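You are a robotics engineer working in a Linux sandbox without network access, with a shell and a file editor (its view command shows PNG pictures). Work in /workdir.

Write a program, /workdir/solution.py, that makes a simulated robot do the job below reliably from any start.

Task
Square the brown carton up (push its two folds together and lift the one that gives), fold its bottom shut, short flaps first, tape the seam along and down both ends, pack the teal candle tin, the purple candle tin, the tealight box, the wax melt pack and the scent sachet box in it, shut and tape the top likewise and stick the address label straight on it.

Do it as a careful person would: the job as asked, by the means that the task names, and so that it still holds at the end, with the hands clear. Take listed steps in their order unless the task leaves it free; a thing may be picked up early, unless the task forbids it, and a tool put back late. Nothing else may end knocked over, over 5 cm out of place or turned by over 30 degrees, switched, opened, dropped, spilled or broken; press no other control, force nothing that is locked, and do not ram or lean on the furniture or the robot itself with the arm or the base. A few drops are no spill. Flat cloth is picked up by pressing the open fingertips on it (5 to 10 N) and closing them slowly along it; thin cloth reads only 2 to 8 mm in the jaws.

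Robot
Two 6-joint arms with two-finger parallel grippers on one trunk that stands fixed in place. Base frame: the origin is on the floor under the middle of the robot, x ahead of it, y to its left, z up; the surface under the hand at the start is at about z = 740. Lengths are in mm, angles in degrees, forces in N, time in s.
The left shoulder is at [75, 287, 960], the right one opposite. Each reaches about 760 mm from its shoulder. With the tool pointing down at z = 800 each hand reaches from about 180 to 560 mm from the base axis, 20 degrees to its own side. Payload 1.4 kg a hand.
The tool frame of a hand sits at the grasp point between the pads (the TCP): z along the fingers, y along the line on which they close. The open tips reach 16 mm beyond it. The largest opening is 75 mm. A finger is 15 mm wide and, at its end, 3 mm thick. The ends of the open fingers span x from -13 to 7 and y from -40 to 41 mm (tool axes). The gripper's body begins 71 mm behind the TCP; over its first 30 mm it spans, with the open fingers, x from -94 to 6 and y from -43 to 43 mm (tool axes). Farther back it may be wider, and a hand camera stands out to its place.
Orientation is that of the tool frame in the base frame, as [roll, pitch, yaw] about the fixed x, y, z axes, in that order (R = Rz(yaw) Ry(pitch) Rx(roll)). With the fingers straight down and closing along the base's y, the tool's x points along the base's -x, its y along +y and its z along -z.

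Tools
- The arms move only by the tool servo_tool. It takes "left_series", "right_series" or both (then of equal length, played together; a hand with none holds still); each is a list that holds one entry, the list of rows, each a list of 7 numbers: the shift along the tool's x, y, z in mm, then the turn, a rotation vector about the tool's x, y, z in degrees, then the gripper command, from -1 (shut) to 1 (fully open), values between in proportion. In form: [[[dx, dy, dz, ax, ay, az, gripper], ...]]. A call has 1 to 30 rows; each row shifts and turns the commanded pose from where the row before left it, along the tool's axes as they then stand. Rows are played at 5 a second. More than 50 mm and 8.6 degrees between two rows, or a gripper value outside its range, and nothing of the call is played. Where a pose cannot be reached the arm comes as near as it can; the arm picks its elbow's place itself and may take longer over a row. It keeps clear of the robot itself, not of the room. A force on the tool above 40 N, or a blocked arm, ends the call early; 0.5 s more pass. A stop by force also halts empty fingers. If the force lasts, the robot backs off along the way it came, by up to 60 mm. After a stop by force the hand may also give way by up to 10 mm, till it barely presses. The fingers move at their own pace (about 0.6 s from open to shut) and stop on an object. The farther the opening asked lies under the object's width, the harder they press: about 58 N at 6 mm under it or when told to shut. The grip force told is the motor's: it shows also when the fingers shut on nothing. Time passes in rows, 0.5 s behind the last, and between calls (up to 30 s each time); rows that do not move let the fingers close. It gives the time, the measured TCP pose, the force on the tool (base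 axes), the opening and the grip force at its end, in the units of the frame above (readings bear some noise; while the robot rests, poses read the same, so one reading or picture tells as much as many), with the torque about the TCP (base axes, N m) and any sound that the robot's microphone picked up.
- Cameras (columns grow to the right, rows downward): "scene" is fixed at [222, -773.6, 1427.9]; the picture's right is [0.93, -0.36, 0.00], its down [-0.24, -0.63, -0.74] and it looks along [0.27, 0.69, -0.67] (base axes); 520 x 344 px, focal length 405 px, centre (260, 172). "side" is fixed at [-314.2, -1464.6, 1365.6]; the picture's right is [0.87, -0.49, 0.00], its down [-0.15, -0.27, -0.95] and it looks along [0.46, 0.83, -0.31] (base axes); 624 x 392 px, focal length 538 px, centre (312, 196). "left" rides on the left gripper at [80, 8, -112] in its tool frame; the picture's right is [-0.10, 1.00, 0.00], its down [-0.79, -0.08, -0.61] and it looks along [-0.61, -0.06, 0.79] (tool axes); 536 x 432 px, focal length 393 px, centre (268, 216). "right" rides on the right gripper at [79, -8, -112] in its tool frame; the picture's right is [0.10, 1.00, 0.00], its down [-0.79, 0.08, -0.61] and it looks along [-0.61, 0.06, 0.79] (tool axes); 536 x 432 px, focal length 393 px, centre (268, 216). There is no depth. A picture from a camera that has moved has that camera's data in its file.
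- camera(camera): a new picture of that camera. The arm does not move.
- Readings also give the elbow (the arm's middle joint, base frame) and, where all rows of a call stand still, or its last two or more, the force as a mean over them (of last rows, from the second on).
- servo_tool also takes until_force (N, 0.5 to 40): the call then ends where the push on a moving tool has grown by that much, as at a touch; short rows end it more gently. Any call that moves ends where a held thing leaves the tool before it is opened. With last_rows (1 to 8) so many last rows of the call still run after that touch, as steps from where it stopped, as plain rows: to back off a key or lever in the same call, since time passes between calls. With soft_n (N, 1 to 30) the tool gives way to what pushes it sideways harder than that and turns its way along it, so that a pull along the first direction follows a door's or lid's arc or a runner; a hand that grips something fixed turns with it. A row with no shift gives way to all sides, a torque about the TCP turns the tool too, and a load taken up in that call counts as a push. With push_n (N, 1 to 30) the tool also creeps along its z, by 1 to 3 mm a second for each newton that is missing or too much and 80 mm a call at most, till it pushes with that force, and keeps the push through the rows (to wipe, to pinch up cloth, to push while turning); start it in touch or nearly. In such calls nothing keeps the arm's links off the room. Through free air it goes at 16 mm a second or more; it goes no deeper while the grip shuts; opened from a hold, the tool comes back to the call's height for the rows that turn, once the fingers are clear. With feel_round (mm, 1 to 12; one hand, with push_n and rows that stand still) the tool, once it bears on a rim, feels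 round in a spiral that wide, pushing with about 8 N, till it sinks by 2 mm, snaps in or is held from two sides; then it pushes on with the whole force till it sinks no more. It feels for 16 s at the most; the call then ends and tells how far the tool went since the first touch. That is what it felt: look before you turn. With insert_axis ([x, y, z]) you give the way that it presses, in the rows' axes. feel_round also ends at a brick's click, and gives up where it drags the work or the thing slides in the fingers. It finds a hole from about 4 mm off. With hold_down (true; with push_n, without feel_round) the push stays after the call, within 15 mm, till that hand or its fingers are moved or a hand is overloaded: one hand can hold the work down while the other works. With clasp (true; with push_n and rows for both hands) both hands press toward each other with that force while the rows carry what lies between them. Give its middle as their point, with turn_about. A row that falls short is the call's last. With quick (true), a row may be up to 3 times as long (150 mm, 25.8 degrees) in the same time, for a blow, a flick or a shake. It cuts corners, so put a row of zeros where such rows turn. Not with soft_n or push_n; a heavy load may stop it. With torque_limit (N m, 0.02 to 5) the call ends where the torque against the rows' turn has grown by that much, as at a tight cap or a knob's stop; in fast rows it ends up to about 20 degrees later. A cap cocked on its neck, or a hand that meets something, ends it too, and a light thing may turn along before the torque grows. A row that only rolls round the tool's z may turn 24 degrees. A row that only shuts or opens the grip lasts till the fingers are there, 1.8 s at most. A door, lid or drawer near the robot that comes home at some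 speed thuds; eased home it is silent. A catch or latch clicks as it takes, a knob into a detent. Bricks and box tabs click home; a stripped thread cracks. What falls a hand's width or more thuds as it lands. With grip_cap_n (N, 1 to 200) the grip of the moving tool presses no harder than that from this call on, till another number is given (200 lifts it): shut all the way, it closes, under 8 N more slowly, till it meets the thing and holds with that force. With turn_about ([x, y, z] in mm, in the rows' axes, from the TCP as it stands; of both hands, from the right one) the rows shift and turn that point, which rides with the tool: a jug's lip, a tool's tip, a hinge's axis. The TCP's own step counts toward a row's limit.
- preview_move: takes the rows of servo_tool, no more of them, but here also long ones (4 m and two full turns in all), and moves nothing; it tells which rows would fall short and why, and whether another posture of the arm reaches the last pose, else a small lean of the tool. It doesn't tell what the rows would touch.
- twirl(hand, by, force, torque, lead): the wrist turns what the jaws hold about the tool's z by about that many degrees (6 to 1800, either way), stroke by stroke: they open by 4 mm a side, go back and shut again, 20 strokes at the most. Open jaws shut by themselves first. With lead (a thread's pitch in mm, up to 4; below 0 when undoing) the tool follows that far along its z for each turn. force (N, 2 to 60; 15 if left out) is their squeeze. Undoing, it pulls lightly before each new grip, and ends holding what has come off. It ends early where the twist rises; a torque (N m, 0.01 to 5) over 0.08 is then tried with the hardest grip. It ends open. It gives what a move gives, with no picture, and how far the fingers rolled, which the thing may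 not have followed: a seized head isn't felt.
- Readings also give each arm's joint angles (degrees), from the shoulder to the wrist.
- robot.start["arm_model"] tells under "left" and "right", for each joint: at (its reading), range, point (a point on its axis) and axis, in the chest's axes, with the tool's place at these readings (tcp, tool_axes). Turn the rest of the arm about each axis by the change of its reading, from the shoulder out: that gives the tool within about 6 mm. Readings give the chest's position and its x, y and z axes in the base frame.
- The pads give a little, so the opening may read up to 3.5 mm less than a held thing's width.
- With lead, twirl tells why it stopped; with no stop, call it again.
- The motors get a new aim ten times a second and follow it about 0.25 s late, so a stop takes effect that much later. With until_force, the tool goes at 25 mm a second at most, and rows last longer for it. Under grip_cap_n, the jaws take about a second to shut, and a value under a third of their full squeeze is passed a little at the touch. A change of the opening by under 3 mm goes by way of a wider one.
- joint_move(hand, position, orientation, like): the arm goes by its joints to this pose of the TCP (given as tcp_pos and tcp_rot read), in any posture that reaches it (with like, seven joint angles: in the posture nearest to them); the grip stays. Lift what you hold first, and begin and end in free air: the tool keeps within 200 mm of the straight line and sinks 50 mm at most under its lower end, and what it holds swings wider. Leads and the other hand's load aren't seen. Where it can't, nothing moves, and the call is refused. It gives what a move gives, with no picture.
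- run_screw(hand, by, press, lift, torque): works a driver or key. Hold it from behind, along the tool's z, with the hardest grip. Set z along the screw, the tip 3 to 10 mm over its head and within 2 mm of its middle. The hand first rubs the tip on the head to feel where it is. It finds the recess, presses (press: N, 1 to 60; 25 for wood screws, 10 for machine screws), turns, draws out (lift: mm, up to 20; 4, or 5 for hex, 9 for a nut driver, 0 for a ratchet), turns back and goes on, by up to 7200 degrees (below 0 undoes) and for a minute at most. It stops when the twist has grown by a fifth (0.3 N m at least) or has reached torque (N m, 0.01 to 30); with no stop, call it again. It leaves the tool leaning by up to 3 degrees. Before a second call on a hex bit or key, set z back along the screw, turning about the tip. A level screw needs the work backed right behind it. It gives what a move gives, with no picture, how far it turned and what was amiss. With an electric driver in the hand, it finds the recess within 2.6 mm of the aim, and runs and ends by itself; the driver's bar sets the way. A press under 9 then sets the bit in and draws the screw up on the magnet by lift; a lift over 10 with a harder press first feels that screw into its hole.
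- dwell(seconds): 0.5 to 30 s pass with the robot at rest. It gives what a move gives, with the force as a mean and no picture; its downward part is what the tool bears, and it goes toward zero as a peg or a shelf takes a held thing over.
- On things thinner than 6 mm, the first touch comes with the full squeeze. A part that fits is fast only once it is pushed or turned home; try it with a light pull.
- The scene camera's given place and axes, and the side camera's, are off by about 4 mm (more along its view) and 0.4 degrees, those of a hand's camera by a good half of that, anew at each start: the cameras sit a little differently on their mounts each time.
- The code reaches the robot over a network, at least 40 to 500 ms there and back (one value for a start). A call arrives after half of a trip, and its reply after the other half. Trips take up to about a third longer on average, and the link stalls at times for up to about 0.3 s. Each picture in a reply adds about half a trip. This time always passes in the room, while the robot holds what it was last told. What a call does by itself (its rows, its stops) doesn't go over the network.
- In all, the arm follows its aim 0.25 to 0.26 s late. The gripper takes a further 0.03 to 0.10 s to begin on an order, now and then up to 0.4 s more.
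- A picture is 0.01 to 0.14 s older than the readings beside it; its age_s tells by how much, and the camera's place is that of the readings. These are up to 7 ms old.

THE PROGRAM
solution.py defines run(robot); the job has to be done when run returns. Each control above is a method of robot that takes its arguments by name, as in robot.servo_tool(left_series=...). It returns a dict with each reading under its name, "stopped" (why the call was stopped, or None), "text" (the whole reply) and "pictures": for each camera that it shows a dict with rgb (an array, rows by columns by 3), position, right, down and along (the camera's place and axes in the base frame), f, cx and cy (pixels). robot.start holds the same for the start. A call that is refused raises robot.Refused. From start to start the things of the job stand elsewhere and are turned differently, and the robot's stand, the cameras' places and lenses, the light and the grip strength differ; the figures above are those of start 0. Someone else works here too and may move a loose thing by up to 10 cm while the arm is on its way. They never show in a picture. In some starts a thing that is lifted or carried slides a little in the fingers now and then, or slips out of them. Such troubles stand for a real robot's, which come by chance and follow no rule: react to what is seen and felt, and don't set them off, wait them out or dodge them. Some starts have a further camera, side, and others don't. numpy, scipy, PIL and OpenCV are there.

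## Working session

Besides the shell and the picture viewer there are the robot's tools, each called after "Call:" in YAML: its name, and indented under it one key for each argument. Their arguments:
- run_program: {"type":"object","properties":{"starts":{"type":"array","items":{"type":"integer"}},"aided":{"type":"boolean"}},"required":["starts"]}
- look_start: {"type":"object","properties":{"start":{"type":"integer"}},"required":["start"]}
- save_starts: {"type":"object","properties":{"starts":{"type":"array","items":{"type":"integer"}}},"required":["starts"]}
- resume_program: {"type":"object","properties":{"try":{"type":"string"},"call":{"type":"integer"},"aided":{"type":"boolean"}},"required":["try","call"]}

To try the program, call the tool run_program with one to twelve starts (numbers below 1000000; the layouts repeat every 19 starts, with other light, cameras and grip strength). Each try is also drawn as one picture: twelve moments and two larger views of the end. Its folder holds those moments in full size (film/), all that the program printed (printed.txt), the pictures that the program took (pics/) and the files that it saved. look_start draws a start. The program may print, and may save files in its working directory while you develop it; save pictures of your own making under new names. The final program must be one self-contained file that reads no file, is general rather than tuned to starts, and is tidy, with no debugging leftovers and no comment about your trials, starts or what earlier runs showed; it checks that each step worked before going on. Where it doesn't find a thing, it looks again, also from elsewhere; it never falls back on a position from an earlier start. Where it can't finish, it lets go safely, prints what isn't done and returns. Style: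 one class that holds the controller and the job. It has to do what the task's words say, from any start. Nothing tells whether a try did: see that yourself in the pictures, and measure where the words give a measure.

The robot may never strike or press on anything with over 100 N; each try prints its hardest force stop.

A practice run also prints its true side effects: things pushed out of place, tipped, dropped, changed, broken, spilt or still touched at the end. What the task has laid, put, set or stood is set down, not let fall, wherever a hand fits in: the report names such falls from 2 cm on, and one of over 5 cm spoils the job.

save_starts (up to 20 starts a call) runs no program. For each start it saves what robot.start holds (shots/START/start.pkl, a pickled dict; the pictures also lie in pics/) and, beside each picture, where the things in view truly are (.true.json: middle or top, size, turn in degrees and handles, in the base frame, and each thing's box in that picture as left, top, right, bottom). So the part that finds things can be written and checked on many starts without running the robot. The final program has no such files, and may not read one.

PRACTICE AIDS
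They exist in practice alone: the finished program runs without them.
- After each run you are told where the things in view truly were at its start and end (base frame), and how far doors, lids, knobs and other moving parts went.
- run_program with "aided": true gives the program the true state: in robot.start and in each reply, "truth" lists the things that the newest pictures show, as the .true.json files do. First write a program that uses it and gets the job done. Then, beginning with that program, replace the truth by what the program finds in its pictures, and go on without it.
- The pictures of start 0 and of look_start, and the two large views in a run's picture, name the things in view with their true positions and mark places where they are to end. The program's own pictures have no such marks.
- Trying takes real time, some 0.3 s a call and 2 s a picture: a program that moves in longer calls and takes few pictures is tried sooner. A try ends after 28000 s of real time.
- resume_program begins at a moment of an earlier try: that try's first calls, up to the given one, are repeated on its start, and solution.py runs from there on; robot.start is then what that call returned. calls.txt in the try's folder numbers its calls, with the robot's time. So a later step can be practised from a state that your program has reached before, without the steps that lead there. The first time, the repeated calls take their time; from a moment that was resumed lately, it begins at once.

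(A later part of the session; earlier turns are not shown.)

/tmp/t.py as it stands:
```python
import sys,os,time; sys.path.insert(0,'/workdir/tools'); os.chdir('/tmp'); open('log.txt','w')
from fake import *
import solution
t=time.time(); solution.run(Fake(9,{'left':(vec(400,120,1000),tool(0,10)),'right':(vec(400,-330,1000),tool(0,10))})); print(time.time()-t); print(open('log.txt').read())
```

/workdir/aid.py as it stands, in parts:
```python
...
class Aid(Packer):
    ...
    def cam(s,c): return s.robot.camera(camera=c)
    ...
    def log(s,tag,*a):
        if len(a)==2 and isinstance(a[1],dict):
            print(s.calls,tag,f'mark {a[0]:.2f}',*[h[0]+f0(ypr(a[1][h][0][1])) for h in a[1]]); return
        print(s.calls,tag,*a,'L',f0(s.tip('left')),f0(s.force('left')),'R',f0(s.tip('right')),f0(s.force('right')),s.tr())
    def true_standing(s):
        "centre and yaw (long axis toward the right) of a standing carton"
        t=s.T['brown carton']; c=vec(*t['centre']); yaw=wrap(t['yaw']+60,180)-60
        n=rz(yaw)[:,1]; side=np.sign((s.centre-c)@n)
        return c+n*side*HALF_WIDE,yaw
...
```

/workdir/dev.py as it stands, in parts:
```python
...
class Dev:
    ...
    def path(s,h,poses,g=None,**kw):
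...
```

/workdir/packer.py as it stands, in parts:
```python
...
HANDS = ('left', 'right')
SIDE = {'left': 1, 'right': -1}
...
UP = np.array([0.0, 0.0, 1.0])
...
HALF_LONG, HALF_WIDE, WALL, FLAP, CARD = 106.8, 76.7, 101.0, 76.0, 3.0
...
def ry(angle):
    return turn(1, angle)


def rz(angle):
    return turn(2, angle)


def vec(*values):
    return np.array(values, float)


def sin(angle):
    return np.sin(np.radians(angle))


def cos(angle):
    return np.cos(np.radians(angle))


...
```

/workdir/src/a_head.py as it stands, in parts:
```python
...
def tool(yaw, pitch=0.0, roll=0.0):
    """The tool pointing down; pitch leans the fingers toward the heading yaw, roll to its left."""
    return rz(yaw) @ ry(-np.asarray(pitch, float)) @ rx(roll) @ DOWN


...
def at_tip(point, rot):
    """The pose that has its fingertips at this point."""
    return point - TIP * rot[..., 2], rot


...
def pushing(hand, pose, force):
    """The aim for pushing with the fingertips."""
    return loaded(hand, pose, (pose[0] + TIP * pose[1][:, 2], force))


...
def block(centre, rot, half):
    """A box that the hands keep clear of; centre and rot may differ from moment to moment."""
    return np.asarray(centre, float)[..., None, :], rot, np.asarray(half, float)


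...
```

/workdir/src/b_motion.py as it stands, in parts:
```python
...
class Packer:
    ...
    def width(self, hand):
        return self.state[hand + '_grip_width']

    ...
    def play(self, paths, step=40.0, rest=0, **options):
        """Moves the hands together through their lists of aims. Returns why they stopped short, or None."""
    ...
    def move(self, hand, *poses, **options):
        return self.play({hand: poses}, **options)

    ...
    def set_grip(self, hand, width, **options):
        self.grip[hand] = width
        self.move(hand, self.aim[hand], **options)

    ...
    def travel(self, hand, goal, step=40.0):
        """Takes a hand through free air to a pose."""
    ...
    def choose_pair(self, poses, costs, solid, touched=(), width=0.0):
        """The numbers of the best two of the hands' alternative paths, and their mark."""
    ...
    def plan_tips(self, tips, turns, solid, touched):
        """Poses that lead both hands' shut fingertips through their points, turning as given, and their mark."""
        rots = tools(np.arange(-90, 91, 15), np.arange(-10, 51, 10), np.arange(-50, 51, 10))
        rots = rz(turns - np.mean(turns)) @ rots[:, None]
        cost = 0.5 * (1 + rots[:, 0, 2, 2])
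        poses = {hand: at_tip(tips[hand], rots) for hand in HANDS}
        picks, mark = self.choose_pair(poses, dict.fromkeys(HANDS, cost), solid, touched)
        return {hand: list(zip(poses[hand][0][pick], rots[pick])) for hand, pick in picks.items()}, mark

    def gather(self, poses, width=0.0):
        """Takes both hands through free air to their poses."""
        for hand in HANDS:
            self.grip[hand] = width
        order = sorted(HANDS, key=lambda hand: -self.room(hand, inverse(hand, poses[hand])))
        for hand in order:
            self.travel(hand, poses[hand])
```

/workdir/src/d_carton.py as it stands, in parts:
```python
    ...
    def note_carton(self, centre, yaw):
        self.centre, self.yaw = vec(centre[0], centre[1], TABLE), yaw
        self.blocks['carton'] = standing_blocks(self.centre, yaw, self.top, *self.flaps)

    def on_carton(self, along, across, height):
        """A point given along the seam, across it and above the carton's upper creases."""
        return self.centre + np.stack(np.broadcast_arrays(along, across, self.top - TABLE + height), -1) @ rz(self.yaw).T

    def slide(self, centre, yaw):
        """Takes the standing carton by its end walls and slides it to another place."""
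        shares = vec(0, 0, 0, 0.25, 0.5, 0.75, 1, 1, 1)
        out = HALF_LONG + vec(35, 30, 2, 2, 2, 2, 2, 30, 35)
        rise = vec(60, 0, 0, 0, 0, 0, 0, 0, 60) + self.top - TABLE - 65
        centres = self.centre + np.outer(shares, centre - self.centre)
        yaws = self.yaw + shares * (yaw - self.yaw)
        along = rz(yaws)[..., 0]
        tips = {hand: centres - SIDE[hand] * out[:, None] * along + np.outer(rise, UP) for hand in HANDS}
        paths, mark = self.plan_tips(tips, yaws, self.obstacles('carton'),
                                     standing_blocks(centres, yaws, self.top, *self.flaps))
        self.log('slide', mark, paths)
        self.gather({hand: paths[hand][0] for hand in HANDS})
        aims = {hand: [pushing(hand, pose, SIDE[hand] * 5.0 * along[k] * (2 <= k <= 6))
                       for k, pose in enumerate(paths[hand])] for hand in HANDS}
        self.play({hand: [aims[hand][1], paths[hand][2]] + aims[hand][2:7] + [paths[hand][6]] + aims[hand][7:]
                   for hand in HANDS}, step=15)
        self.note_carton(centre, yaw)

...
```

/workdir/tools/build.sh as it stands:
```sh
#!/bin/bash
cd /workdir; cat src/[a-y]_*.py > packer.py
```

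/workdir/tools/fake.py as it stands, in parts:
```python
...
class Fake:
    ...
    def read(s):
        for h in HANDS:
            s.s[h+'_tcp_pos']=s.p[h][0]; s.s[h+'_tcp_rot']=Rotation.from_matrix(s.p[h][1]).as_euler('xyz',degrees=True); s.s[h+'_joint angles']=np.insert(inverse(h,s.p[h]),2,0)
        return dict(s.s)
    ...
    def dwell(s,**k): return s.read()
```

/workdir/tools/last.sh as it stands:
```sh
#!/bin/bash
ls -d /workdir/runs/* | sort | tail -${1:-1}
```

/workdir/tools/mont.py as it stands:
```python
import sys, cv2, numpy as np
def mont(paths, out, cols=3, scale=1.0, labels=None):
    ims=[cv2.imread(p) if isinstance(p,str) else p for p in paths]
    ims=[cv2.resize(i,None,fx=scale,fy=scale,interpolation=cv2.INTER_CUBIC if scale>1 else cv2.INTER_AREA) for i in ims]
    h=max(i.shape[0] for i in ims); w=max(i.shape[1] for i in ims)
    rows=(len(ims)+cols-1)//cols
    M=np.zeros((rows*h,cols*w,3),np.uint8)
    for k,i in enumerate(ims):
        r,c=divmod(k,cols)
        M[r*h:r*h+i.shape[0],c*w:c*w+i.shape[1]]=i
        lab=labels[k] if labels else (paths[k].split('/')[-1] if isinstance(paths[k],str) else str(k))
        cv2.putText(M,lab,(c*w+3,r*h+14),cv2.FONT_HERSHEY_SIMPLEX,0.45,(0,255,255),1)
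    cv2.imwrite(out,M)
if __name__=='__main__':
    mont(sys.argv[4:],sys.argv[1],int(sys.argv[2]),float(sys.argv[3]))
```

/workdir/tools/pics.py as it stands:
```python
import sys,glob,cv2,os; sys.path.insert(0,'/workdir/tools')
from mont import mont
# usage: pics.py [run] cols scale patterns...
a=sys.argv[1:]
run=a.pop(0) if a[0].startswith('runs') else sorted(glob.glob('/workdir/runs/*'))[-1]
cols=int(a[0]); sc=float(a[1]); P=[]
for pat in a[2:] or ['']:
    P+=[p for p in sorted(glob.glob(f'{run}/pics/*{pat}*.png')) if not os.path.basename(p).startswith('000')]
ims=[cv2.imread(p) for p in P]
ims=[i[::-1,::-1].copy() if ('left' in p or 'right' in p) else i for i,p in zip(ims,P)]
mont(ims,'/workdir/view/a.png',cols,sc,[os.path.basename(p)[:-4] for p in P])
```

View /workdir/view/a.png

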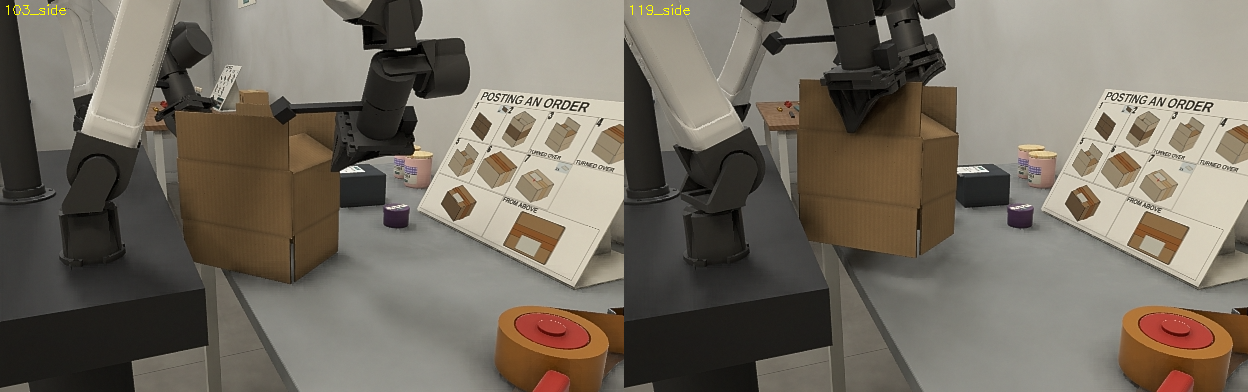

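```bash
cd /workdir; python - <<'E'
s=open('src/b_motion.py').read()
old=s[s.index("        rots = rz(turns - np.mean(turns))"):s.index("    def gather")]
new='''        cost = 0.5 * (1 + rots[:, 2, 2])
        poses = {hand: at_tip(tips[hand], turns[hand] @ rots[:, None]) for hand in HANDS}
        picks, mark = self.choose_pair(poses, dict.fromkeys(HANDS, cost), solid, touched)
        return {hand: list(zip(poses[hand][0][pick], poses[hand][1][pick])) for hand, pick in picks.items()}, mark

'''
s=s.replace(old,new); open('src/b_motion.py','w').write(s)
s=open('src/d_carton.py').read()
s=s.replace("self.plan_tips(tips, yaws, self","self.plan_tips(tips, dict.fromkeys(HANDS, rz(yaws - yaws.mean())), self")
open('src/d_carton.py','w').write(s)
E
cat > solution.py <<'E'
import sys; sys.path.insert(0,'/workdir')
from aid import *
@main
def run(robot):
    p=Aid(robot); p.top=917; p.flaps=(66,0); p.note_carton(vec(315,-97,740),-49); p.grip=dict.fromkeys(HANDS,0.)
    M=rz(p.yaw)
    def P(h,a,gap=4,r=48,up=0,F=0):
        s=-SIDE[h]; lean=np.interp(a,[90,170],[10,-10])
        R=M@ry(s*lean)@rz(90)@tool(0,8)
        n=M@vec(-s*cos(a),0,-sin(a))
        return pushing(h,at_tip(p.on_carton(s*(HALF_LONG-r*sin(a)+gap*cos(a)),-25,r*cos(a)+gap*sin(a)-4+up),R),n*F)
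    def go(a,**k): p.play({h:[P(h,a,**k)] for h in HANDS},step=10); p.log('at',a)
    p.gather({h:P(h,66,up=30) for h in HANDS})
    for a in (66,100,130): go(a,F=3)
    p.state=p.robot.dwell(seconds=20); p.log('held')
    for a in (90,50): go(a)
    for a in (100,130,90,50): go(a,F=3*(a>95))
    for a in (100,130,145,160,172): go(a,F=5)
    p.cam('side'); p.cam('scene')
    for a in (140,100,50): go(a)
E
tools/build.sh; python /tmp/t.py | grep -v " at "; sed -n 76,84p runs/023_start9/calls.txt
```

```text
0.1270613670349121
6 held L (247 -55 883) (1 0 1) R (344 -168 885) (-0 -0 0) 

76 90.2 s servo_tool
77 91.8 s servo_tool
78 98.5 s servo_tool
79 99.7 s servo_tool
80 99.8 s camera
81 104.0 s servo_tool
82 108.3 s servo_tool
83 110.2 s servo_tool
84 111.4 s servo_tool
```

Call:
resume_program:
  try: "023_start9"
  call: 80
  aided: true

```text
start 9: the program ran to its end; ended at 149 s after 22 calls; force stops 0; side effects: none; picture: runs/024_start9/film.png
truly, at the start (base frame, mm): brown carton middle [330.0, -148.0, 742.0], turned -85.0 degrees; candle tin middle [482.0, 55.0, 759.0], turned 5.0 degrees; brown carton inside top [286.0, -152.0, 818.0], turned -85.0 degrees; candle tin middle [619.0, -39.0, 759.0], turned 9.0 degrees; tealight box middle [387.0, 107.0, 758.0], turned 85.0 degrees; wax melt pack middle [412.0, 224.0, 752.0], turned 83.0 degrees; scent sachet box middle [397.0, 337.0, 751.0], turned -169.0 degrees; address label middle [586.0, 162.0, 815.0], turned -98.0 degrees; brown carton left bottom flap middle [243.0, -126.0, 748.0], turned to 0.0 degrees (shut 90.0, open 0.0); brown carton left wall middle [327.0, -118.0, 748.0], turned to 2.0 degrees (shut 90.0, open 0.0); brown carton front bottom flap middle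 [242.0, -156.0, 742.0], turned to 0.0 degrees (shut 90.0, open 0.0); brown carton left top flap middle [412.0, -110.0, 748.0], turned to 0.0 degrees (shut 90.0, open 0.0); brown carton front top flap middle [419.0, -139.0, 742.0], turned to 0.0 degrees (shut 90.0, open 0.0); label feeder middle [619.0, 157.0, 777.0], turned -98.0 degrees; brown carton back bottom flap middle [256.0, -306.0, 751.0], turned to 0.0 degrees (shut 90.0, open 0.0); brown carton back wall middle [344.0, -297.0, 751.0], turned to 178.0 degrees (shut 90.0, open 0.0)
truly, at the end (base frame, mm): brown carton middle [256.0, -146.0, 866.0], turned -49.0 degrees; candle tin middle [482.0, 55.0, 759.0], turned 5.0 degrees; brown carton inside top [314.0, -95.0, 911.0], turned -49.0 degrees; candle tin middle [619.0, -39.0, 759.0], turned 9.0 degrees; tealight box middle [384.0, 167.0, 758.0], turned 86.0 degrees; wax melt pack middle [414.0, 252.0, 752.0], turned 82.0 degrees; scent sachet box middle [397.0, 337.0, 751.0], turned -169.0 degrees; address label middle [586.0, 162.0, 815.0], turned -98.0 degrees; brown carton left bottom flap middle [270.0, -47.0, 911.0], turned to 93.0 degrees (shut 90.0, open 0.0); brown carton right bottom flap middle [362.0, -148.0, 914.0], turned to 88.6 degrees (shut 90.0, open 0.0); brown carton left wall middle [246.0, -17.0, 866.0], turned to 87.5 degrees (shut 90.0, open 0.0); brown carton front bottom flap middle [256.0, -146.0, 955.0], turned to -0.2 degrees (shut 90.0, open 0.0); brown carton right wall middle [386.0, -178.0, 866.0], turned to 87.5 degrees (shut 90.0, open 0.0); brown carton back bottom flap middle [376.0, -49.0, 955.0], turned to -0.0 degrees (shut 90.0, open 0.0); brown carton back wall middle [376.0, -49.0, 866.0], turned to 92.5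 degrees (shut 90.0, open 0.0); brown carton left top flap middle [246.0, -17.0, 782.0], turned to -0.0 degrees (shut 90.0, open 0.0)
truly, parts that move: brown carton left bottom flap turns from 90 (shut) to 0 (open) degrees: 0 at the start, 0 to 160.1 on the way, 93 at the end; brown carton left wall turns from 90 (shut) to 0 (open) degrees: 2 at the start, 2 to 87.7 on the way, 87.5 at the end; brown carton front bottom flap turns from 90 (shut) to 0 (open) degrees: 0 at the start, -0.2 to 0.1 on the way, -0.2 at the end; brown carton left top flap turns from 90 (shut) to 0 (open) degrees: 0 at the start, 0 to 0 on the way, -0 at the end; brown carton front top flap turns from 90 (shut) to 0 (open) degrees: 0 at the start, 0 to 1.3 on the way, 1.3 at the end; brown carton back bottom flap turns from 90 (shut) to 0 (open) degrees: 0 at the start, 0 to 0 on the way, -0 at the end; brown carton back wall turns from 90 (shut) to 0 (open) degrees: 178 at the start, 92.3 to 178 on the way, 92.5 at the end; brown carton right bottom flap turns from 90 (shut) to 0 (open) degrees: 63.7 at the start, 63.6 to 154.8 on the way, 88.6 at the end
```

```bash
cd /workdir; cat $(tools/last.sh)/log.txt; python tools/pics.py 2 1.0
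```

```text
3 at 66 L (256 -65 935) (2 -2 1) R (335 -160 939) (-1 -1 2) C(257 -147 866)y-49t90 fbf=0 kbf=-0 kw=93 lbf=69 ltf=-0 lw=87 rbf=64 rw=87
4 at 100 L (259 -65 909) (-1 1 3) R (333 -158 911) (1 0 3) C(257 -147 866)y-49t90 fbf=-0 kbf=-0 kw=93 lbf=103 ltf=-0 lw=87 rbf=95 rw=87
5 at 130 L (251 -58 887) (1 1 3) R (338 -165 888) (-2 1 3) C(257 -147 866)y-49t90 fbf=-0 kbf=-0 kw=93 lbf=135 ltf=-0 lw=87 rbf=122 rw=87
6 held L (251 -59 887) (-0 0 4) R (338 -165 888) (-1 1 3) C(257 -147 866)y-49t90 fbf=-0 kbf=-0 kw=93 lbf=136 ltf=-0 lw=87 rbf=123 rw=87
7 at 90 L (259 -69 917) (1 -1 1) R (335 -158 920) (-2 -1 -0) C(257 -147 866)y-49t90 fbf=-0 kbf=-0 kw=93 lbf=94 ltf=-0 lw=87 rbf=86 rw=87
8 at 50 L (249 -59 946) (0 1 -2) R (344 -169 949) (-3 -1 -1) C(257 -147 866)y-49t90 fbf=-0 kbf=-0 kw=93 lbf=93 ltf=-0 lw=87 rbf=74 rw=87
9 at 100 L (253 -62 909) (-1 1 3) R (337 -161 910) (4 0 3) C(257 -147 866)y-49t90 fbf=-0 kbf=-0 kw=93 lbf=106 ltf=-0 lw=87 rbf=98 rw=87
10 at 130 L (249 -58 887) (-1 2 4) R (342 -168 889) (1 2 3) C(257 -147 866)y-49t90 fbf=-0 kw=93 lbf=137 ltf=-0 lw=87 rbf=127 rtf=-0 rw=87
11 at 90 L (257 -69 916) (2 -2 1) R (336 -158 920) (-2 -1 -0) C(257 -146 866)y-49t90 fbf=-0 kbf=-0 kw=93 lbf=95 ltf=-0 lw=87 rbf=85 rw=87
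12 at 50 L (249 -59 946) (0 1 -2) R (344 -169 950) (-3 -0 -1) C(257 -146 866)y-49t90 fbf=-0 kbf=-0 kw=93 lbf=82 ltf=-0 lw=87 rbf=75 rw=87
13 at 100 L (252 -60 907) (-3 4 2) R (338 -162 909) (3 0 4) C(257 -146 866)y-49t90 fbf=-0 kbf=-0 kw=93 lbf=111 ltf=-0 lw=87 rbf=100 rw=87
14 at 130 L (249 -58 885) (0 -0 2) R (344 -170 889) (0 0 4) C(257 -146 866)y-49t90 fbf=-0 kw=93 lbf=138 ltf=-0 lw=87 rbf=130 rtf=-0 rw=87
15 at 145 L (245 -52 877) (0 0 1) R (349 -175 879) (-2 0 3) C(257 -146 866)y-49t90 fbf=-0 kw=93 lbf=151 ltf=-0 lw=87 rbf=145 rtf=-0 rw=87
  !! 16 right row 1 (row 1: the arm would meet the other arm; short by 3.0 mm and 1.0 degrees)
16 at 160 L (242 -49 875) (-0 -1 2) R (351 -176 877) (0 0 2) C(257 -146 866)y-49t90 fbf=-0 kw=93 lbf=155 ltf=-0 lw=87 rbf=151 rtf=-0 rw=87
  !! 17 right row 1 (row 1: the arm would meet the other arm; short by 5.0 mm and 2.0 degrees)
17 at 172 L (240 -47 874) (-1 3 0) R (352 -179 875) (-2 0 -0) C(257 -146 866)y-49t90 fbf=-0 kw=92 lbf=159 ltf=-0 lw=88 rbf=155 rtf=-0 rw=88
  !! 20 left  row 1 (row 1: the arm would meet the other arm; short by 6.0 mm and 2.0 degrees)
20 at 140 L (240 -47 874) (2 -1 2) R (352 -178 876) (-1 -1 0) C(257 -146 866)y-49t90 fbf=-0 kw=92 lbf=160 ltf=-0 lw=88 rbf=155 rtf=-0 rw=88
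21 at 100 L (252 -63 907) (2 -4 0) R (344 -167 905) (-2 0 0) C(256 -146 866)y-49t90 fbf=-0 kbf=-0 kw=92 lbf=111 ltf=-0 lw=88 rbf=106 rw=88
22 at 50 L (242 -51 943) (1 0 -2) R (353 -177 944) (-2 -0 -2) C(256 -146 866)y-49t90 fbf=-0 kbf=-0 kw=92 lbf=93 ltf=-0 lw=88 rbf=89 rw=88
```

```bash
cd /workdir; python - <<'E'
s=open('solution.py').read()
s=s[:s.index("    for a in (66,100,130)")]+'''    go(66)
    for n in (1,1,2,4):
        go(100); go(130,F=3)
        for _ in range(n): p.state=p.robot.dwell(seconds=30)
        p.log('held',n)
        go(90); go(50,up=10); p.state=p.robot.dwell(seconds=3); p.log('rest')
    p.state=p.robot.dwell(seconds=30); p.log('rest')
'''
open('solution.py','w').write(s)
E
```

```text
(no output)
```

Call:
resume_program:
  try: "023_start9"
  call: 80
  aided: true

```text
start 9: the program ran to its end; ended at 422 s after 32 calls; force stops 0; side effects: none; picture: runs/025_start9/film.png
truly, at the start (base frame, mm): brown carton middle [330.0, -148.0, 742.0], turned -85.0 degrees; candle tin middle [482.0, 55.0, 759.0], turned 5.0 degrees; brown carton inside top [286.0, -152.0, 818.0], turned -85.0 degrees; candle tin middle [619.0, -39.0, 759.0], turned 9.0 degrees; tealight box middle [387.0, 107.0, 758.0], turned 85.0 degrees; wax melt pack middle [412.0, 224.0, 752.0], turned 83.0 degrees; scent sachet box middle [397.0, 337.0, 751.0], turned -169.0 degrees; address label middle [586.0, 162.0, 815.0], turned -98.0 degrees; brown carton left bottom flap middle [243.0, -126.0, 748.0], turned to 0.0 degrees (shut 90.0, open 0.0); brown carton left wall middle [327.0, -118.0, 748.0], turned to 2.0 degrees (shut 90.0, open 0.0); brown carton front bottom flap middle [242.0, -156.0, 742.0], turned to 0.0 degrees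 (shut 90.0, open 0.0); brown carton left top flap middle [412.0, -110.0, 748.0], turned to 0.0 degrees (shut 90.0, open 0.0); brown carton front top flap middle [419.0, -139.0, 742.0], turned to 0.0 degrees (shut 90.0, open 0.0); label feeder middle [619.0, 157.0, 777.0], turned -98.0 degrees; brown carton back bottom flap middle [256.0, -306.0, 751.0], turned to 0.0 degrees (shut 90.0, open 0.0); brown carton back wall middle [344.0, -297.0, 751.0], turned to 178.0 degrees (shut 90.0, open 0.0)
truly, at the end (base frame, mm): brown carton middle [257.0, -147.0, 866.0], turned -49.0 degrees; brown carton inside top [315.0, -96.0, 911.0], turned -49.0 degrees; candle tin middle [619.0, -39.0, 759.0], turned 9.0 degrees; address label middle [586.0, 162.0, 815.0], turned -98.0 degrees; brown carton left bottom flap middle [270.0, -48.0, 918.0], turned to 82.9 degrees (shut 90.0, open 0.0); brown carton right bottom flap middle [364.0, -150.0, 923.0], turned to 75.9 degrees (shut 90.0, open 0.0); brown carton front bottom flap middle [257.0, -147.0, 955.0], turned to -0.2 degrees (shut 90.0, open 0.0); brown carton left wall middle [247.0, -18.0, 866.0], turned to 87.4 degrees (shut 90.0, open 0.0); brown carton right wall middle [387.0, -179.0, 866.0], turned to 87.4 degrees (shut 90.0, open 0.0); brown carton back bottom flap middle [377.0, -51.0, 955.0], turned to -0.1 degrees (shut 90.0, open 0.0); brown carton back wall middle [377.0, -51.0, 866.0], turned to 92.6 degrees (shut 90.0, open 0.0); brown carton left top flap middle [247.0, -18.0, 782.0], turned to -0.0 degrees (shut 90.0, open 0.0); brown carton right top flap middle [387.0, -179.0, 782.0], turned to -0.0 degrees (shut 90.0, open 0.0); brown carton front top flap middle [257.0, -146.0, 778.0], turned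 to 0.9 degrees (shut 90.0, open 0.0); brown carton back top flap middle [376.0, -51.0, 778.0], turned to 0.6 degrees (shut 90.0, open 0.0)
truly, parts that move: brown carton left bottom flap turns from 90 (shut) to 0 (open) degrees: 0 at the start, 0 to 137.2 on the way, 82.9 at the end; brown carton left wall turns from 90 (shut) to 0 (open) degrees: 2 at the start, 2 to 87.5 on the way, 87.4 at the end; brown carton front bottom flap turns from 90 (shut) to 0 (open) degrees: 0 at the start, -0.3 to 0.1 on the way, -0.2 at the end; brown carton left top flap turns from 90 (shut) to 0 (open) degrees: 0 at the start, 0 to 0 on the way, -0 at the end; brown carton front top flap turns from 90 (shut) to 0 (open) degrees: 0 at the start, 0 to 0.9 on the way, 0.9 at the end; brown carton back bottom flap turns from 90 (shut) to 0 (open) degrees: 0 at the start, -0.1 to 0 on the way, -0.1 at the end; brown carton back wall turns from 90 (shut) to 0 (open) degrees: 178 at the start, 92.5 to 178 on the way, 92.6 at the end; brown carton right wall turns from 90 (shut) to 0 (open) degrees: 87.3 at the start, 87.3 to 87.5 on the way, 87.4 at the end
```

```bash
cd /workdir; grep -E "held|rest" $(tools/last.sh)/log.txt | sed 's/L (.*C(/C(/'
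```

```text
6 held 1 C(257 -148 866)y-49t90 fbf=-0 kbf=-0 kw=93 lbf=136 ltf=-0 lw=87 rbf=124 rw=87
9 rest C(257 -148 866)y-49t90 fbf=-0 kbf=-0 kw=93 lbf=82 ltf=-0 lw=87 rbf=75 rw=87
12 held 1 C(257 -148 866)y-49t90 fbf=-0 kbf=-0 kw=93 lbf=137 ltf=-0 lw=87 rbf=126 rw=87
15 rest C(257 -147 866)y-49t90 fbf=-0 kbf=-0 kw=93 lbf=83 ltf=-0 lw=87 rbf=76 rw=87
19 held 2 C(257 -147 866)y-49t90 fbf=-0 kbf=-0 kw=93 lbf=136 ltf=-0 lw=87 rbf=125 rw=87
22 rest C(257 -147 866)y-49t90 fbf=-0 kbf=-0 kw=93 lbf=83 ltf=-0 lw=87 rbf=76 rw=87
28 held 4 C(257 -147 866)y-49t90 fbf=-0 kbf=-0 kw=93 lbf=136 ltf=-0 lw=87 rbf=124 rw=87
31 rest C(257 -147 866)y-49t90 fbf=-0 kbf=-0 kw=93 lbf=83 ltf=-0 lw=87 rbf=76 rw=87
32 rest C(257 -147 866)y-49t90 fbf=-0 kbf=-0 kw=93 lbf=83 ltf=-0 lw=87 rbf=76 rw=87
```

```bash
cd /workdir; cat > solution.py <<'E'
import sys; sys.path.insert(0,'/workdir')
from aid import *
@main
def run(robot):
    p=Aid(robot); p.top=917; p.flaps=(80,0); p.note_carton(vec(315,-97,740),-49); p.grip=dict.fromkeys(HANDS,0.)
    M=rz(p.yaw)
    def P(h,a,gap=4,r=48,up=0,F=0):
        s=-SIDE[h]; lean=np.interp(a,[90,170],[10,-5])
        R=M@ry(s*lean)@rz(90)@tool(0,8)
        n=M@vec(-s*cos(a),0,-sin(a))
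        return pushing(h,at_tip(p.on_carton(s*(HALF_LONG-r*sin(a)+gap*cos(a)),-25,r*cos(a)+gap*sin(a)-4+up),R),n*F)
    def Q(h,a,gap=4,r=55,up=0,F=0):
        s=SIDE[h]; R={'left':tool(-30,20,-25),'right':tool(-45,0,28)}[h]
        return pushing(h,at_tip(p.on_carton(0,s*(HALF_WIDE-r*sin(a)+gap*cos(a)),r*cos(a)+gap*sin(a)+up),R),M@vec(0,-s*cos(a),-sin(a))*F)
    for al,ar in ((0,0),(125,137),(130,143),(135,148)):
        if al:
            p.gather({h:P(h,66,up=30) for h in HANDS})
            for k in (0.5,0.75,1): p.play({'left':[P('left',al*k,F=3)],'right':[P('right',ar*k,F=3)]},step=10)
            p.state=p.robot.dwell(seconds=15); p.log('held')
            for a,u in ((90,0),(66,30)): p.play({h:[P(h,a,up=u)] for h in HANDS},step=15)
        p.gather({h:Q(h,0,30,up=30) for h in HANDS})
        p.play({h:[Q(h,0,15),Q(h,0),Q(h,20,F=1),Q(h,40,F=2)] for h in HANDS},step=8); p.state=p.robot.dwell(seconds=2); p.log('at 40')
        if p.T['brown carton front bottom flap']['now']>32: break
        p.play({h:[Q(h,20),Q(h,0,15),Q(h,0,30,up=30)] for h in HANDS},step=15)
    for a in (60,75,90): p.play({h:[Q(h,a,F=4)] for h in HANDS},step=8); p.log('at',a)
    p.cam('side'); p.state=p.robot.dwell(seconds=15); p.log('held')
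    p.play({h:[Q(h,70),Q(h,45),Q(h,30,30)] for h in HANDS},step=10); p.log('rest'); p.cam('side')
E
```

```text
(no output)
```

Call:
resume_program:
  try: "025_start9"
  call: 89
  aided: true

```text
start 9: the program ran to its end; ended at 336 s after 52 calls; force stops 0; side effects: pk carton front bottom is still touched; picture: runs/026_start9/film.png
truly, at the start (base frame, mm): brown carton middle [330.0, -148.0, 742.0], turned -85.0 degrees; candle tin middle [482.0, 55.0, 759.0], turned 5.0 degrees; brown carton inside top [286.0, -152.0, 818.0], turned -85.0 degrees; candle tin middle [619.0, -39.0, 759.0], turned 9.0 degrees; tealight box middle [387.0, 107.0, 758.0], turned 85.0 degrees; wax melt pack middle [412.0, 224.0, 752.0], turned 83.0 degrees; scent sachet box middle [397.0, 337.0, 751.0], turned -169.0 degrees; address label middle [586.0, 162.0, 815.0], turned -98.0 degrees; brown carton left bottom flap middle [243.0, -126.0, 748.0], turned to 0.0 degrees (shut 90.0, open 0.0); brown carton left wall middle [327.0, -118.0, 748.0], turned to 2.0 degrees (shut 90.0, open 0.0); brown carton front bottom flap middle [242.0, -156.0, 742.0], turned to 0.0 degrees (shut 90.0, open 0.0); brown carton left top flap middle [412.0, -110.0, 748.0], turned to 0.0 degrees (shut 90.0, open 0.0); brown carton front top flap middle [419.0, -139.0, 742.0], turned to 0.0 degrees (shut 90.0, open 0.0); label feeder middle [619.0, 157.0, 777.0], turned -98.0 degrees; brown carton back bottom flap middle [256.0, -306.0, 751.0], turned to 0.0 degrees (shut 90.0, open 0.0); brown carton back wall middle [344.0, -297.0, 751.0], turned to 178.0 degrees (shut 90.0, open 0.0)
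truly, at the end (base frame, mm): brown carton middle [263.0, -152.0, 867.0], turned -44.0 degrees; candle tin middle [482.0, 55.0, 759.0], turned 5.0 degrees; brown carton inside top [316.0, -96.0, 911.0], turned -44.0 degrees; candle tin middle [619.0, -39.0, 759.0], turned 9.0 degrees; tealight box middle [384.0, 167.0, 758.0], turned 86.0 degrees; wax melt pack middle [414.0, 252.0, 752.0], turned 82.0 degrees; scent sachet box middle [397.0, 337.0, 751.0], turned -169.0 degrees; address label middle [586.0, 162.0, 815.0], turned -98.0 degrees; brown carton front bottom flap middle [264.0, -151.0, 956.0], turned to 1.5 degrees (shut 90.0, open 0.0); brown carton back bottom flap middle [351.0, -62.0, 943.0], turned to 47.5 degrees (shut 90.0, open 0.0); brown carton back wall middle [370.0, -42.0, 866.0], turned to 90.5 degrees (shut 90.0, open 0.0); brown carton left bottom flap middle [267.0, -49.0, 916.0], turned to 86.3 degrees (shut 90.0, open 0.0); brown carton right bottom flap middle [366.0, -144.0, 915.0], turned to 87.1 degrees (shut 90.0, open 0.0); brown carton left wall middle [240.0, -23.0, 866.0], turned to 89.5 degrees (shut 90.0, open 0.0); brown carton right wall middle [394.0, -171.0, 866.0], turned to 89.5 degrees (shut 90.0, open 0.0); brown carton back top flap middle [366.0, -46.0, 777.0], turned to 7.9 degrees (shut 90.0, open 0.0)
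truly, parts that move: brown carton left bottom flap turns from 90 (shut) to 0 (open) degrees: 0 at the start, 0 to 135.4 on the way, 86.3 at the end; brown carton left wall turns from 90 (shut) to 0 (open) degrees: 2 at the start, 2 to 92.7 on the way, 89.5 at the end; brown carton front bottom flap turns from 90 (shut) to 0 (open) degrees: 0 at the start, -2.7 to 13.6 on the way, 1.5 at the end; brown carton left top flap turns from 90 (shut) to 0 (open) degrees: 0 at the start, 0 to 0 on the way, -0 at the end; brown carton front top flap turns from 90 (shut) to 0 (open) degrees: 0 at the start, -3.5 to 1.5 on the way, -0.1 at the end; brown carton back bottom flap turns from 90 (shut) to 0 (open) degrees: 0 at the start, -0.8 to 90.3 on the way, 47.5 at the end; brown carton back wall turns from 90 (shut) to 0 (open) degrees: 178 at the start, 87.3 to 178 on the way, 90.5 at the end; brown carton right wall turns from 90 (shut) to 0 (open) degrees: 87.3 at the start, 87.3 to 92.7 on the way, 89.5 at the end
```

```bash
cd /workdir; cat $(tools/last.sh)/log.txt; python tools/pics.py 2 1.0
```

```text
4 at 40 L (367 -55 961) (8 6 5) R (259 -138 953) (-7 -7 5) C(260 -148 866)y-50t90 fbf=12 ftf=1 kbf=9 kw=90 lbf=82 lw=90 rbf=75 rw=90
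11 held L (252 -59 890) (-1 1 3) R (342 -168 881) (-0 2 3) C(259 -145 866)y-45t90 fbf=1 kw=92 lbf=130 ltf=-0 lw=88 rbf=136 rtf=-0 rw=88
17 at 40 L (363 -57 962) (7 5 6) R (260 -138 953) (-7 -7 3) C(259 -147 866)y-45t90 fbf=14 ftf=1 kbf=15 kw=91 lbf=82 lw=89 rbf=83 rw=89
24 held L (252 -56 887) (-0 -1 14) R (343 -170 878) (-1 1 2) C(264 -146 866)y-41t90 fbf=2 kbf=0 kw=91 lbf=133 ltf=-0 lw=89 rbf=139 rw=89
31 at 40 L (361 -58 963) (3 8 3) R (261 -138 953) (-7 -7 4) C(262 -149 866)y-41t90 fbf=13 ftf=1 kbf=18 kw=91 lbf=82 lw=89 rbf=85 rw=89
38 held L (262 -42 894) (-1 -3 27) R (350 -169 877) (-0 3 4) C(277 -135 866)y-44t92 fbf=-3 kbf=19 kw=87 lbf=119 lw=93 rbf=142 rtf=0 rw=93
44 at 40 L (359 -59 962) (7 3 5) R (263 -136 956) (-5 -6 5) C(266 -148 866)y-42t90 fbf=12 ftf=0 kbf=27 kw=91 lbf=82 lw=89 rbf=86 rw=89
46 at 60 L (361 -58 950) (8 10 12) R (259 -138 935) (-7 -9 7) C(264 -147 866)y-44t90 fbf=11 ftf=-1 kbf=28 kw=91 lbf=82 lw=89 rbf=86 rw=89
47 at 75 L (355 -65 935) (6 6 8) R (259 -136 919) (-7 -8 4) C(267 -144 866)y-44t91 fbf=2 ftf=-4 kbf=67 kw=91 lbf=88 lw=89 rbf=89 rw=89
48 at 90 L (349 -71 922) (5 6 9) R (268 -128 909) (-4 -4 4) C(275 -135 866)y-44t91 fbf=1 ftf=-2 kbf=90 kw=92 lbf=90 lw=88 rbf=90 rw=88
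50 held L (344 -76 922) (2 3 6) R (270 -128 909) (-4 -4 3) C(277 -134 866)y-44t91 fbf=1 ftf=-2 kbf=90 kw=91 lbf=90 lw=89 rbf=90 rw=89
51 rest L (372 -46 982) (-4 3 -1) R (258 -148 980) (1 -1 0) C(263 -152 867)y-44t90 fbf=2 kbf=48 ktf=8 kw=90 lbf=86 lw=90 rbf=87 rw=90
```

```bash
cd /workdir; cat > solution.py <<'E'
import sys; sys.path.insert(0,'/workdir')
from aid import *
@main
def run(robot):
    p=Aid(robot); p.top=917; p.flaps=(90,0); p.note_carton(vec(314,-96,740),-49); p.grip=dict.fromkeys(HANDS,0.)
    p.blocks['poster']=[block((680,-350,900),np.eye(3),(60,200,160))]
    p.blocks['goods']=[block((384,167,758),rz(85),(41,21,18)),block((482,55,758),rz(0),(27,27,19))]
    M=rz(p.yaw)
    def Q(h,a,gap=4,r=55,up=0,F=0):
        s=SIDE[h]; R={'left':tool(-30,20,-25),'right':tool(-45,0,28)}[h]
        return pushing(h,at_tip(p.on_carton(0,s*(HALF_WIDE-r*sin(a)+gap*cos(a)),r*cos(a)+gap*sin(a)+up),R),M@vec(0,-s*cos(a),-sin(a))*F)
    p.gather({h:Q(h,0,30,up=30) for h in HANDS})
    p.play({h:[Q(h,0,15),Q(h,0),Q(h,20,F=1),Q(h,40,F=2)] for h in HANDS},step=8); p.log('at 40')
    for a in (60,75,90): p.play({h:[Q(h,a,F=4)] for h in HANDS},step=8); p.log('at',a)
    p.state=p.robot.dwell(seconds=15); p.log('held')
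    p.play({h:[Q(h,70),Q(h,45),Q(h,30,30)] for h in HANDS},step=10); p.log('rest'); p.cam('side')
    p.flaps=(90,45); p.note_carton(*p.true_standing())
    p.travel('right',(vec(330,-560,980),tool(-35,10))); p.cam('right'); g=p.T['red tape gun']
    R=tool(p.yaw,30); p.grip['left']=75
    H=lambda z,F=0:pushing('left',at_tip(p.on_carton(-55,0,z),R),-UP*F)
    p.travel('left',H(75)); p.cam('left'); p.move('left',H(20),step=10); p.log('down'); p.set_grip('left',50); p.move('left',H(3,6),H(3,14),step=5); p.log('down'); p.cam('left'); p.cam('side')
    p.flaps=(90,90); p.note_carton(p.centre,p.yaw)
    G=rz(g['yaw']); P=lambda *v:vec(*g['centre'])+G@vec(*v); R=G@tool(180,-15)
    p.grip['right']=52; p.travel('right',(P(-42,-17,80),R)); p.move('right',(P(-42,-17,0),R),step=20); p.set_grip('right',0); p.move('right',(P(-42,-17,100),R),step=15); p.log('gun',p.width('right'))
E
```

```text
(no output)
```

Call:
resume_program:
  try: "024_start9"
  call: 102
  aided: true

```text
start 9: the program ran to its end; ended at 186 s after 11 calls; force stops 0; side effects: none; picture: runs/027_start9/film.png
truly, at the start (base frame, mm): brown carton middle [330.0, -148.0, 742.0], turned -85.0 degrees; candle tin middle [482.0, 55.0, 759.0], turned 5.0 degrees; brown carton inside top [286.0, -152.0, 818.0], turned -85.0 degrees; candle tin middle [619.0, -39.0, 759.0], turned 9.0 degrees; tealight box middle [387.0, 107.0, 758.0], turned 85.0 degrees; wax melt pack middle [412.0, 224.0, 752.0], turned 83.0 degrees; scent sachet box middle [397.0, 337.0, 751.0], turned -169.0 degrees; address label middle [586.0, 162.0, 815.0], turned -98.0 degrees; brown carton left bottom flap middle [243.0, -126.0, 748.0], turned to 0.0 degrees (shut 90.0, open 0.0); brown carton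 left wall middle [327.0, -118.0, 748.0], turned to 2.0 degrees (shut 90.0, open 0.0); brown carton front bottom flap middle [242.0, -156.0, 742.0], turned to 0.0 degrees (shut 90.0, open 0.0); brown carton left top flap middle [412.0, -110.0, 748.0], turned to 0.0 degrees (shut 90.0, open 0.0); brown carton front top flap middle [419.0, -139.0, 742.0], turned to 0.0 degrees (shut 90.0, open 0.0); label feeder middle [619.0, 157.0, 777.0], turned -98.0 degrees; brown carton back bottom flap middle [256.0, -306.0, 751.0], turned to 0.0 degrees (shut 90.0, open 0.0); brown carton back wall middle [344.0, -297.0, 751.0], turned to 178.0 degrees (shut 90.0, open 0.0)
truly, at the end (base frame, mm): brown carton middle [236.0, -171.0, 866.0], turned -47.0 degrees; candle tin middle [482.0, 55.0, 759.0], turned 5.0 degrees; candle tin middle [619.0, -39.0, 759.0], turned 9.0 degrees; tealight box middle [384.0, 167.0, 758.0], turned 86.0 degrees; wax melt pack middle [414.0, 252.0, 752.0], turned 82.0 degrees; scent sachet box middle [397.0, 337.0, 751.0], turned -169.0 degrees; address label middle [586.0, 162.0, 815.0], turned -98.0 degrees; brown carton back bottom flap middle [344.0, -77.0, 954.0], turned to 15.6 degrees (shut 90.0, open 0.0); brown carton back wall middle [351.0, -70.0, 866.0], turned to 92.0 degrees (shut 90.0, open 0.0); brown carton left bottom flap middle [246.0, -71.0, 912.0], turned to 92.6 degrees (shut 90.0, open 0.0); brown carton right bottom flap middle [341.0, -170.0, 915.0], turned to 88.1 degrees (shut 90.0, open 0.0); brown carton front bottom flap middle [257.0, -152.0, 943.0], turned to 47.9 degrees (shut 90.0, open 0.0); brown carton left wall middle [221.0, -43.0, 866.0], turned to 88.0 degrees (shut 90.0, open 0.0); brown carton right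 wall middle [367.0, -199.0, 866.0], turned to 88.0 degrees (shut 90.0, open 0.0); brown carton back top flap middle [352.0, -69.0, 778.0], turned to -1.0 degrees (shut 90.0, open 0.0); brown carton left top flap middle [221.0, -43.0, 782.0], turned to -0.0 degrees (shut 90.0, open 0.0)
truly, parts that move: brown carton left bottom flap turns from 90 (shut) to 0 (open) degrees: 0 at the start, 0 to 160 on the way, 92.6 at the end; brown carton left wall turns from 90 (shut) to 0 (open) degrees: 2 at the start, 2 to 88 on the way, 88 at the end; brown carton front bottom flap turns from 90 (shut) to 0 (open) degrees: 0 at the start, -0.1 to 90.4 on the way, 47.9 at the end; brown carton left top flap turns from 90 (shut) to 0 (open) degrees: 0 at the start, 0 to 0 on the way, -0 at the end; brown carton front top flap turns from 90 (shut) to 0 (open) degrees: 0 at the start, 0 to 8.8 on the way, 1.4 at the end; brown carton back bottom flap turns from 90 (shut) to 0 (open) degrees: 0 at the start, 0 to 35.8 on the way, 15.6 at the end; brown carton back wall turns from 90 (shut) to 0 (open) degrees: 178 at the start, 92 to 178 on the way, 92 at the end; brown carton right wall turns from 90 (shut) to 0 (open) degrees: 87.3 at the start, 87.3 to 88 on the way, 88 at the end
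EXC
```

```bash
cd /workdir; cat $(tools/last.sh)/log.txt; python tools/pics.py 2 0.9 side left;  tail -1 $(tools/last.sh)/calls.txt
```

```text
3 at 40 L (362 -57 962) (8 4 7) R (261 -135 955) (-7 -6 4) C(257 -146 866)y-49t90 fbf=18 ftf=1 kbf=16 kw=93 lbf=94 lw=87 rbf=93 rw=87
4 at 60 L (357 -67 948) (8 5 6) R (271 -126 942) (-5 -5 6) C(255 -147 866)y-49t90 fbf=48 ftf=2 kbf=36 kw=93 lbf=94 lw=87 rbf=93 rw=87
5 at 75 L (361 -70 937) (8 6 10) R (273 -124 927) (-5 -4 7) C(250 -152 866)y-49t90 fbf=77 ftf=8 kbf=32 kw=93 lbf=94 lw=87 rbf=93 rw=87
6 at 90 L (352 -71 922) (5 7 8) R (283 -117 918) (-5 -5 12) C(238 -164 866)y-47t90 fbf=90 ftf=9 kbf=16 kw=93 lbf=94 lw=87 rbf=92 rw=87
7 held L (352 -71 922) (5 6 10) R (283 -117 918) (-4 -6 12) C(238 -164 866)y-47t90 fbf=90 ftf=8 kbf=16 kw=93 lbf=94 lw=87 rbf=92 rw=87
8 rest L (371 -46 982) (-4 2 -1) R (258 -146 979) (-0 1 -1) C(236 -171 866)y-47t90 fbf=48 ftf=1 kbf=16 kw=92 lbf=93 ltf=-0 lw=88 rbf=88 rw=88
Traceback (most recent call last):
  File "/workdir/aid.py", line 50, in run
    try: f(robot)
         ~^^^^^^^
  File "solution.py", line 18, in run
    p.travel('right',(vec(330,-560,980),tool(-35,10))); p.cam('right'); g=p.T['red tape gun']
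                                                                          ~~~^^^^^^^^^^^^^^^^
KeyError: 'red tape gun'

113 186.1 s camera
```

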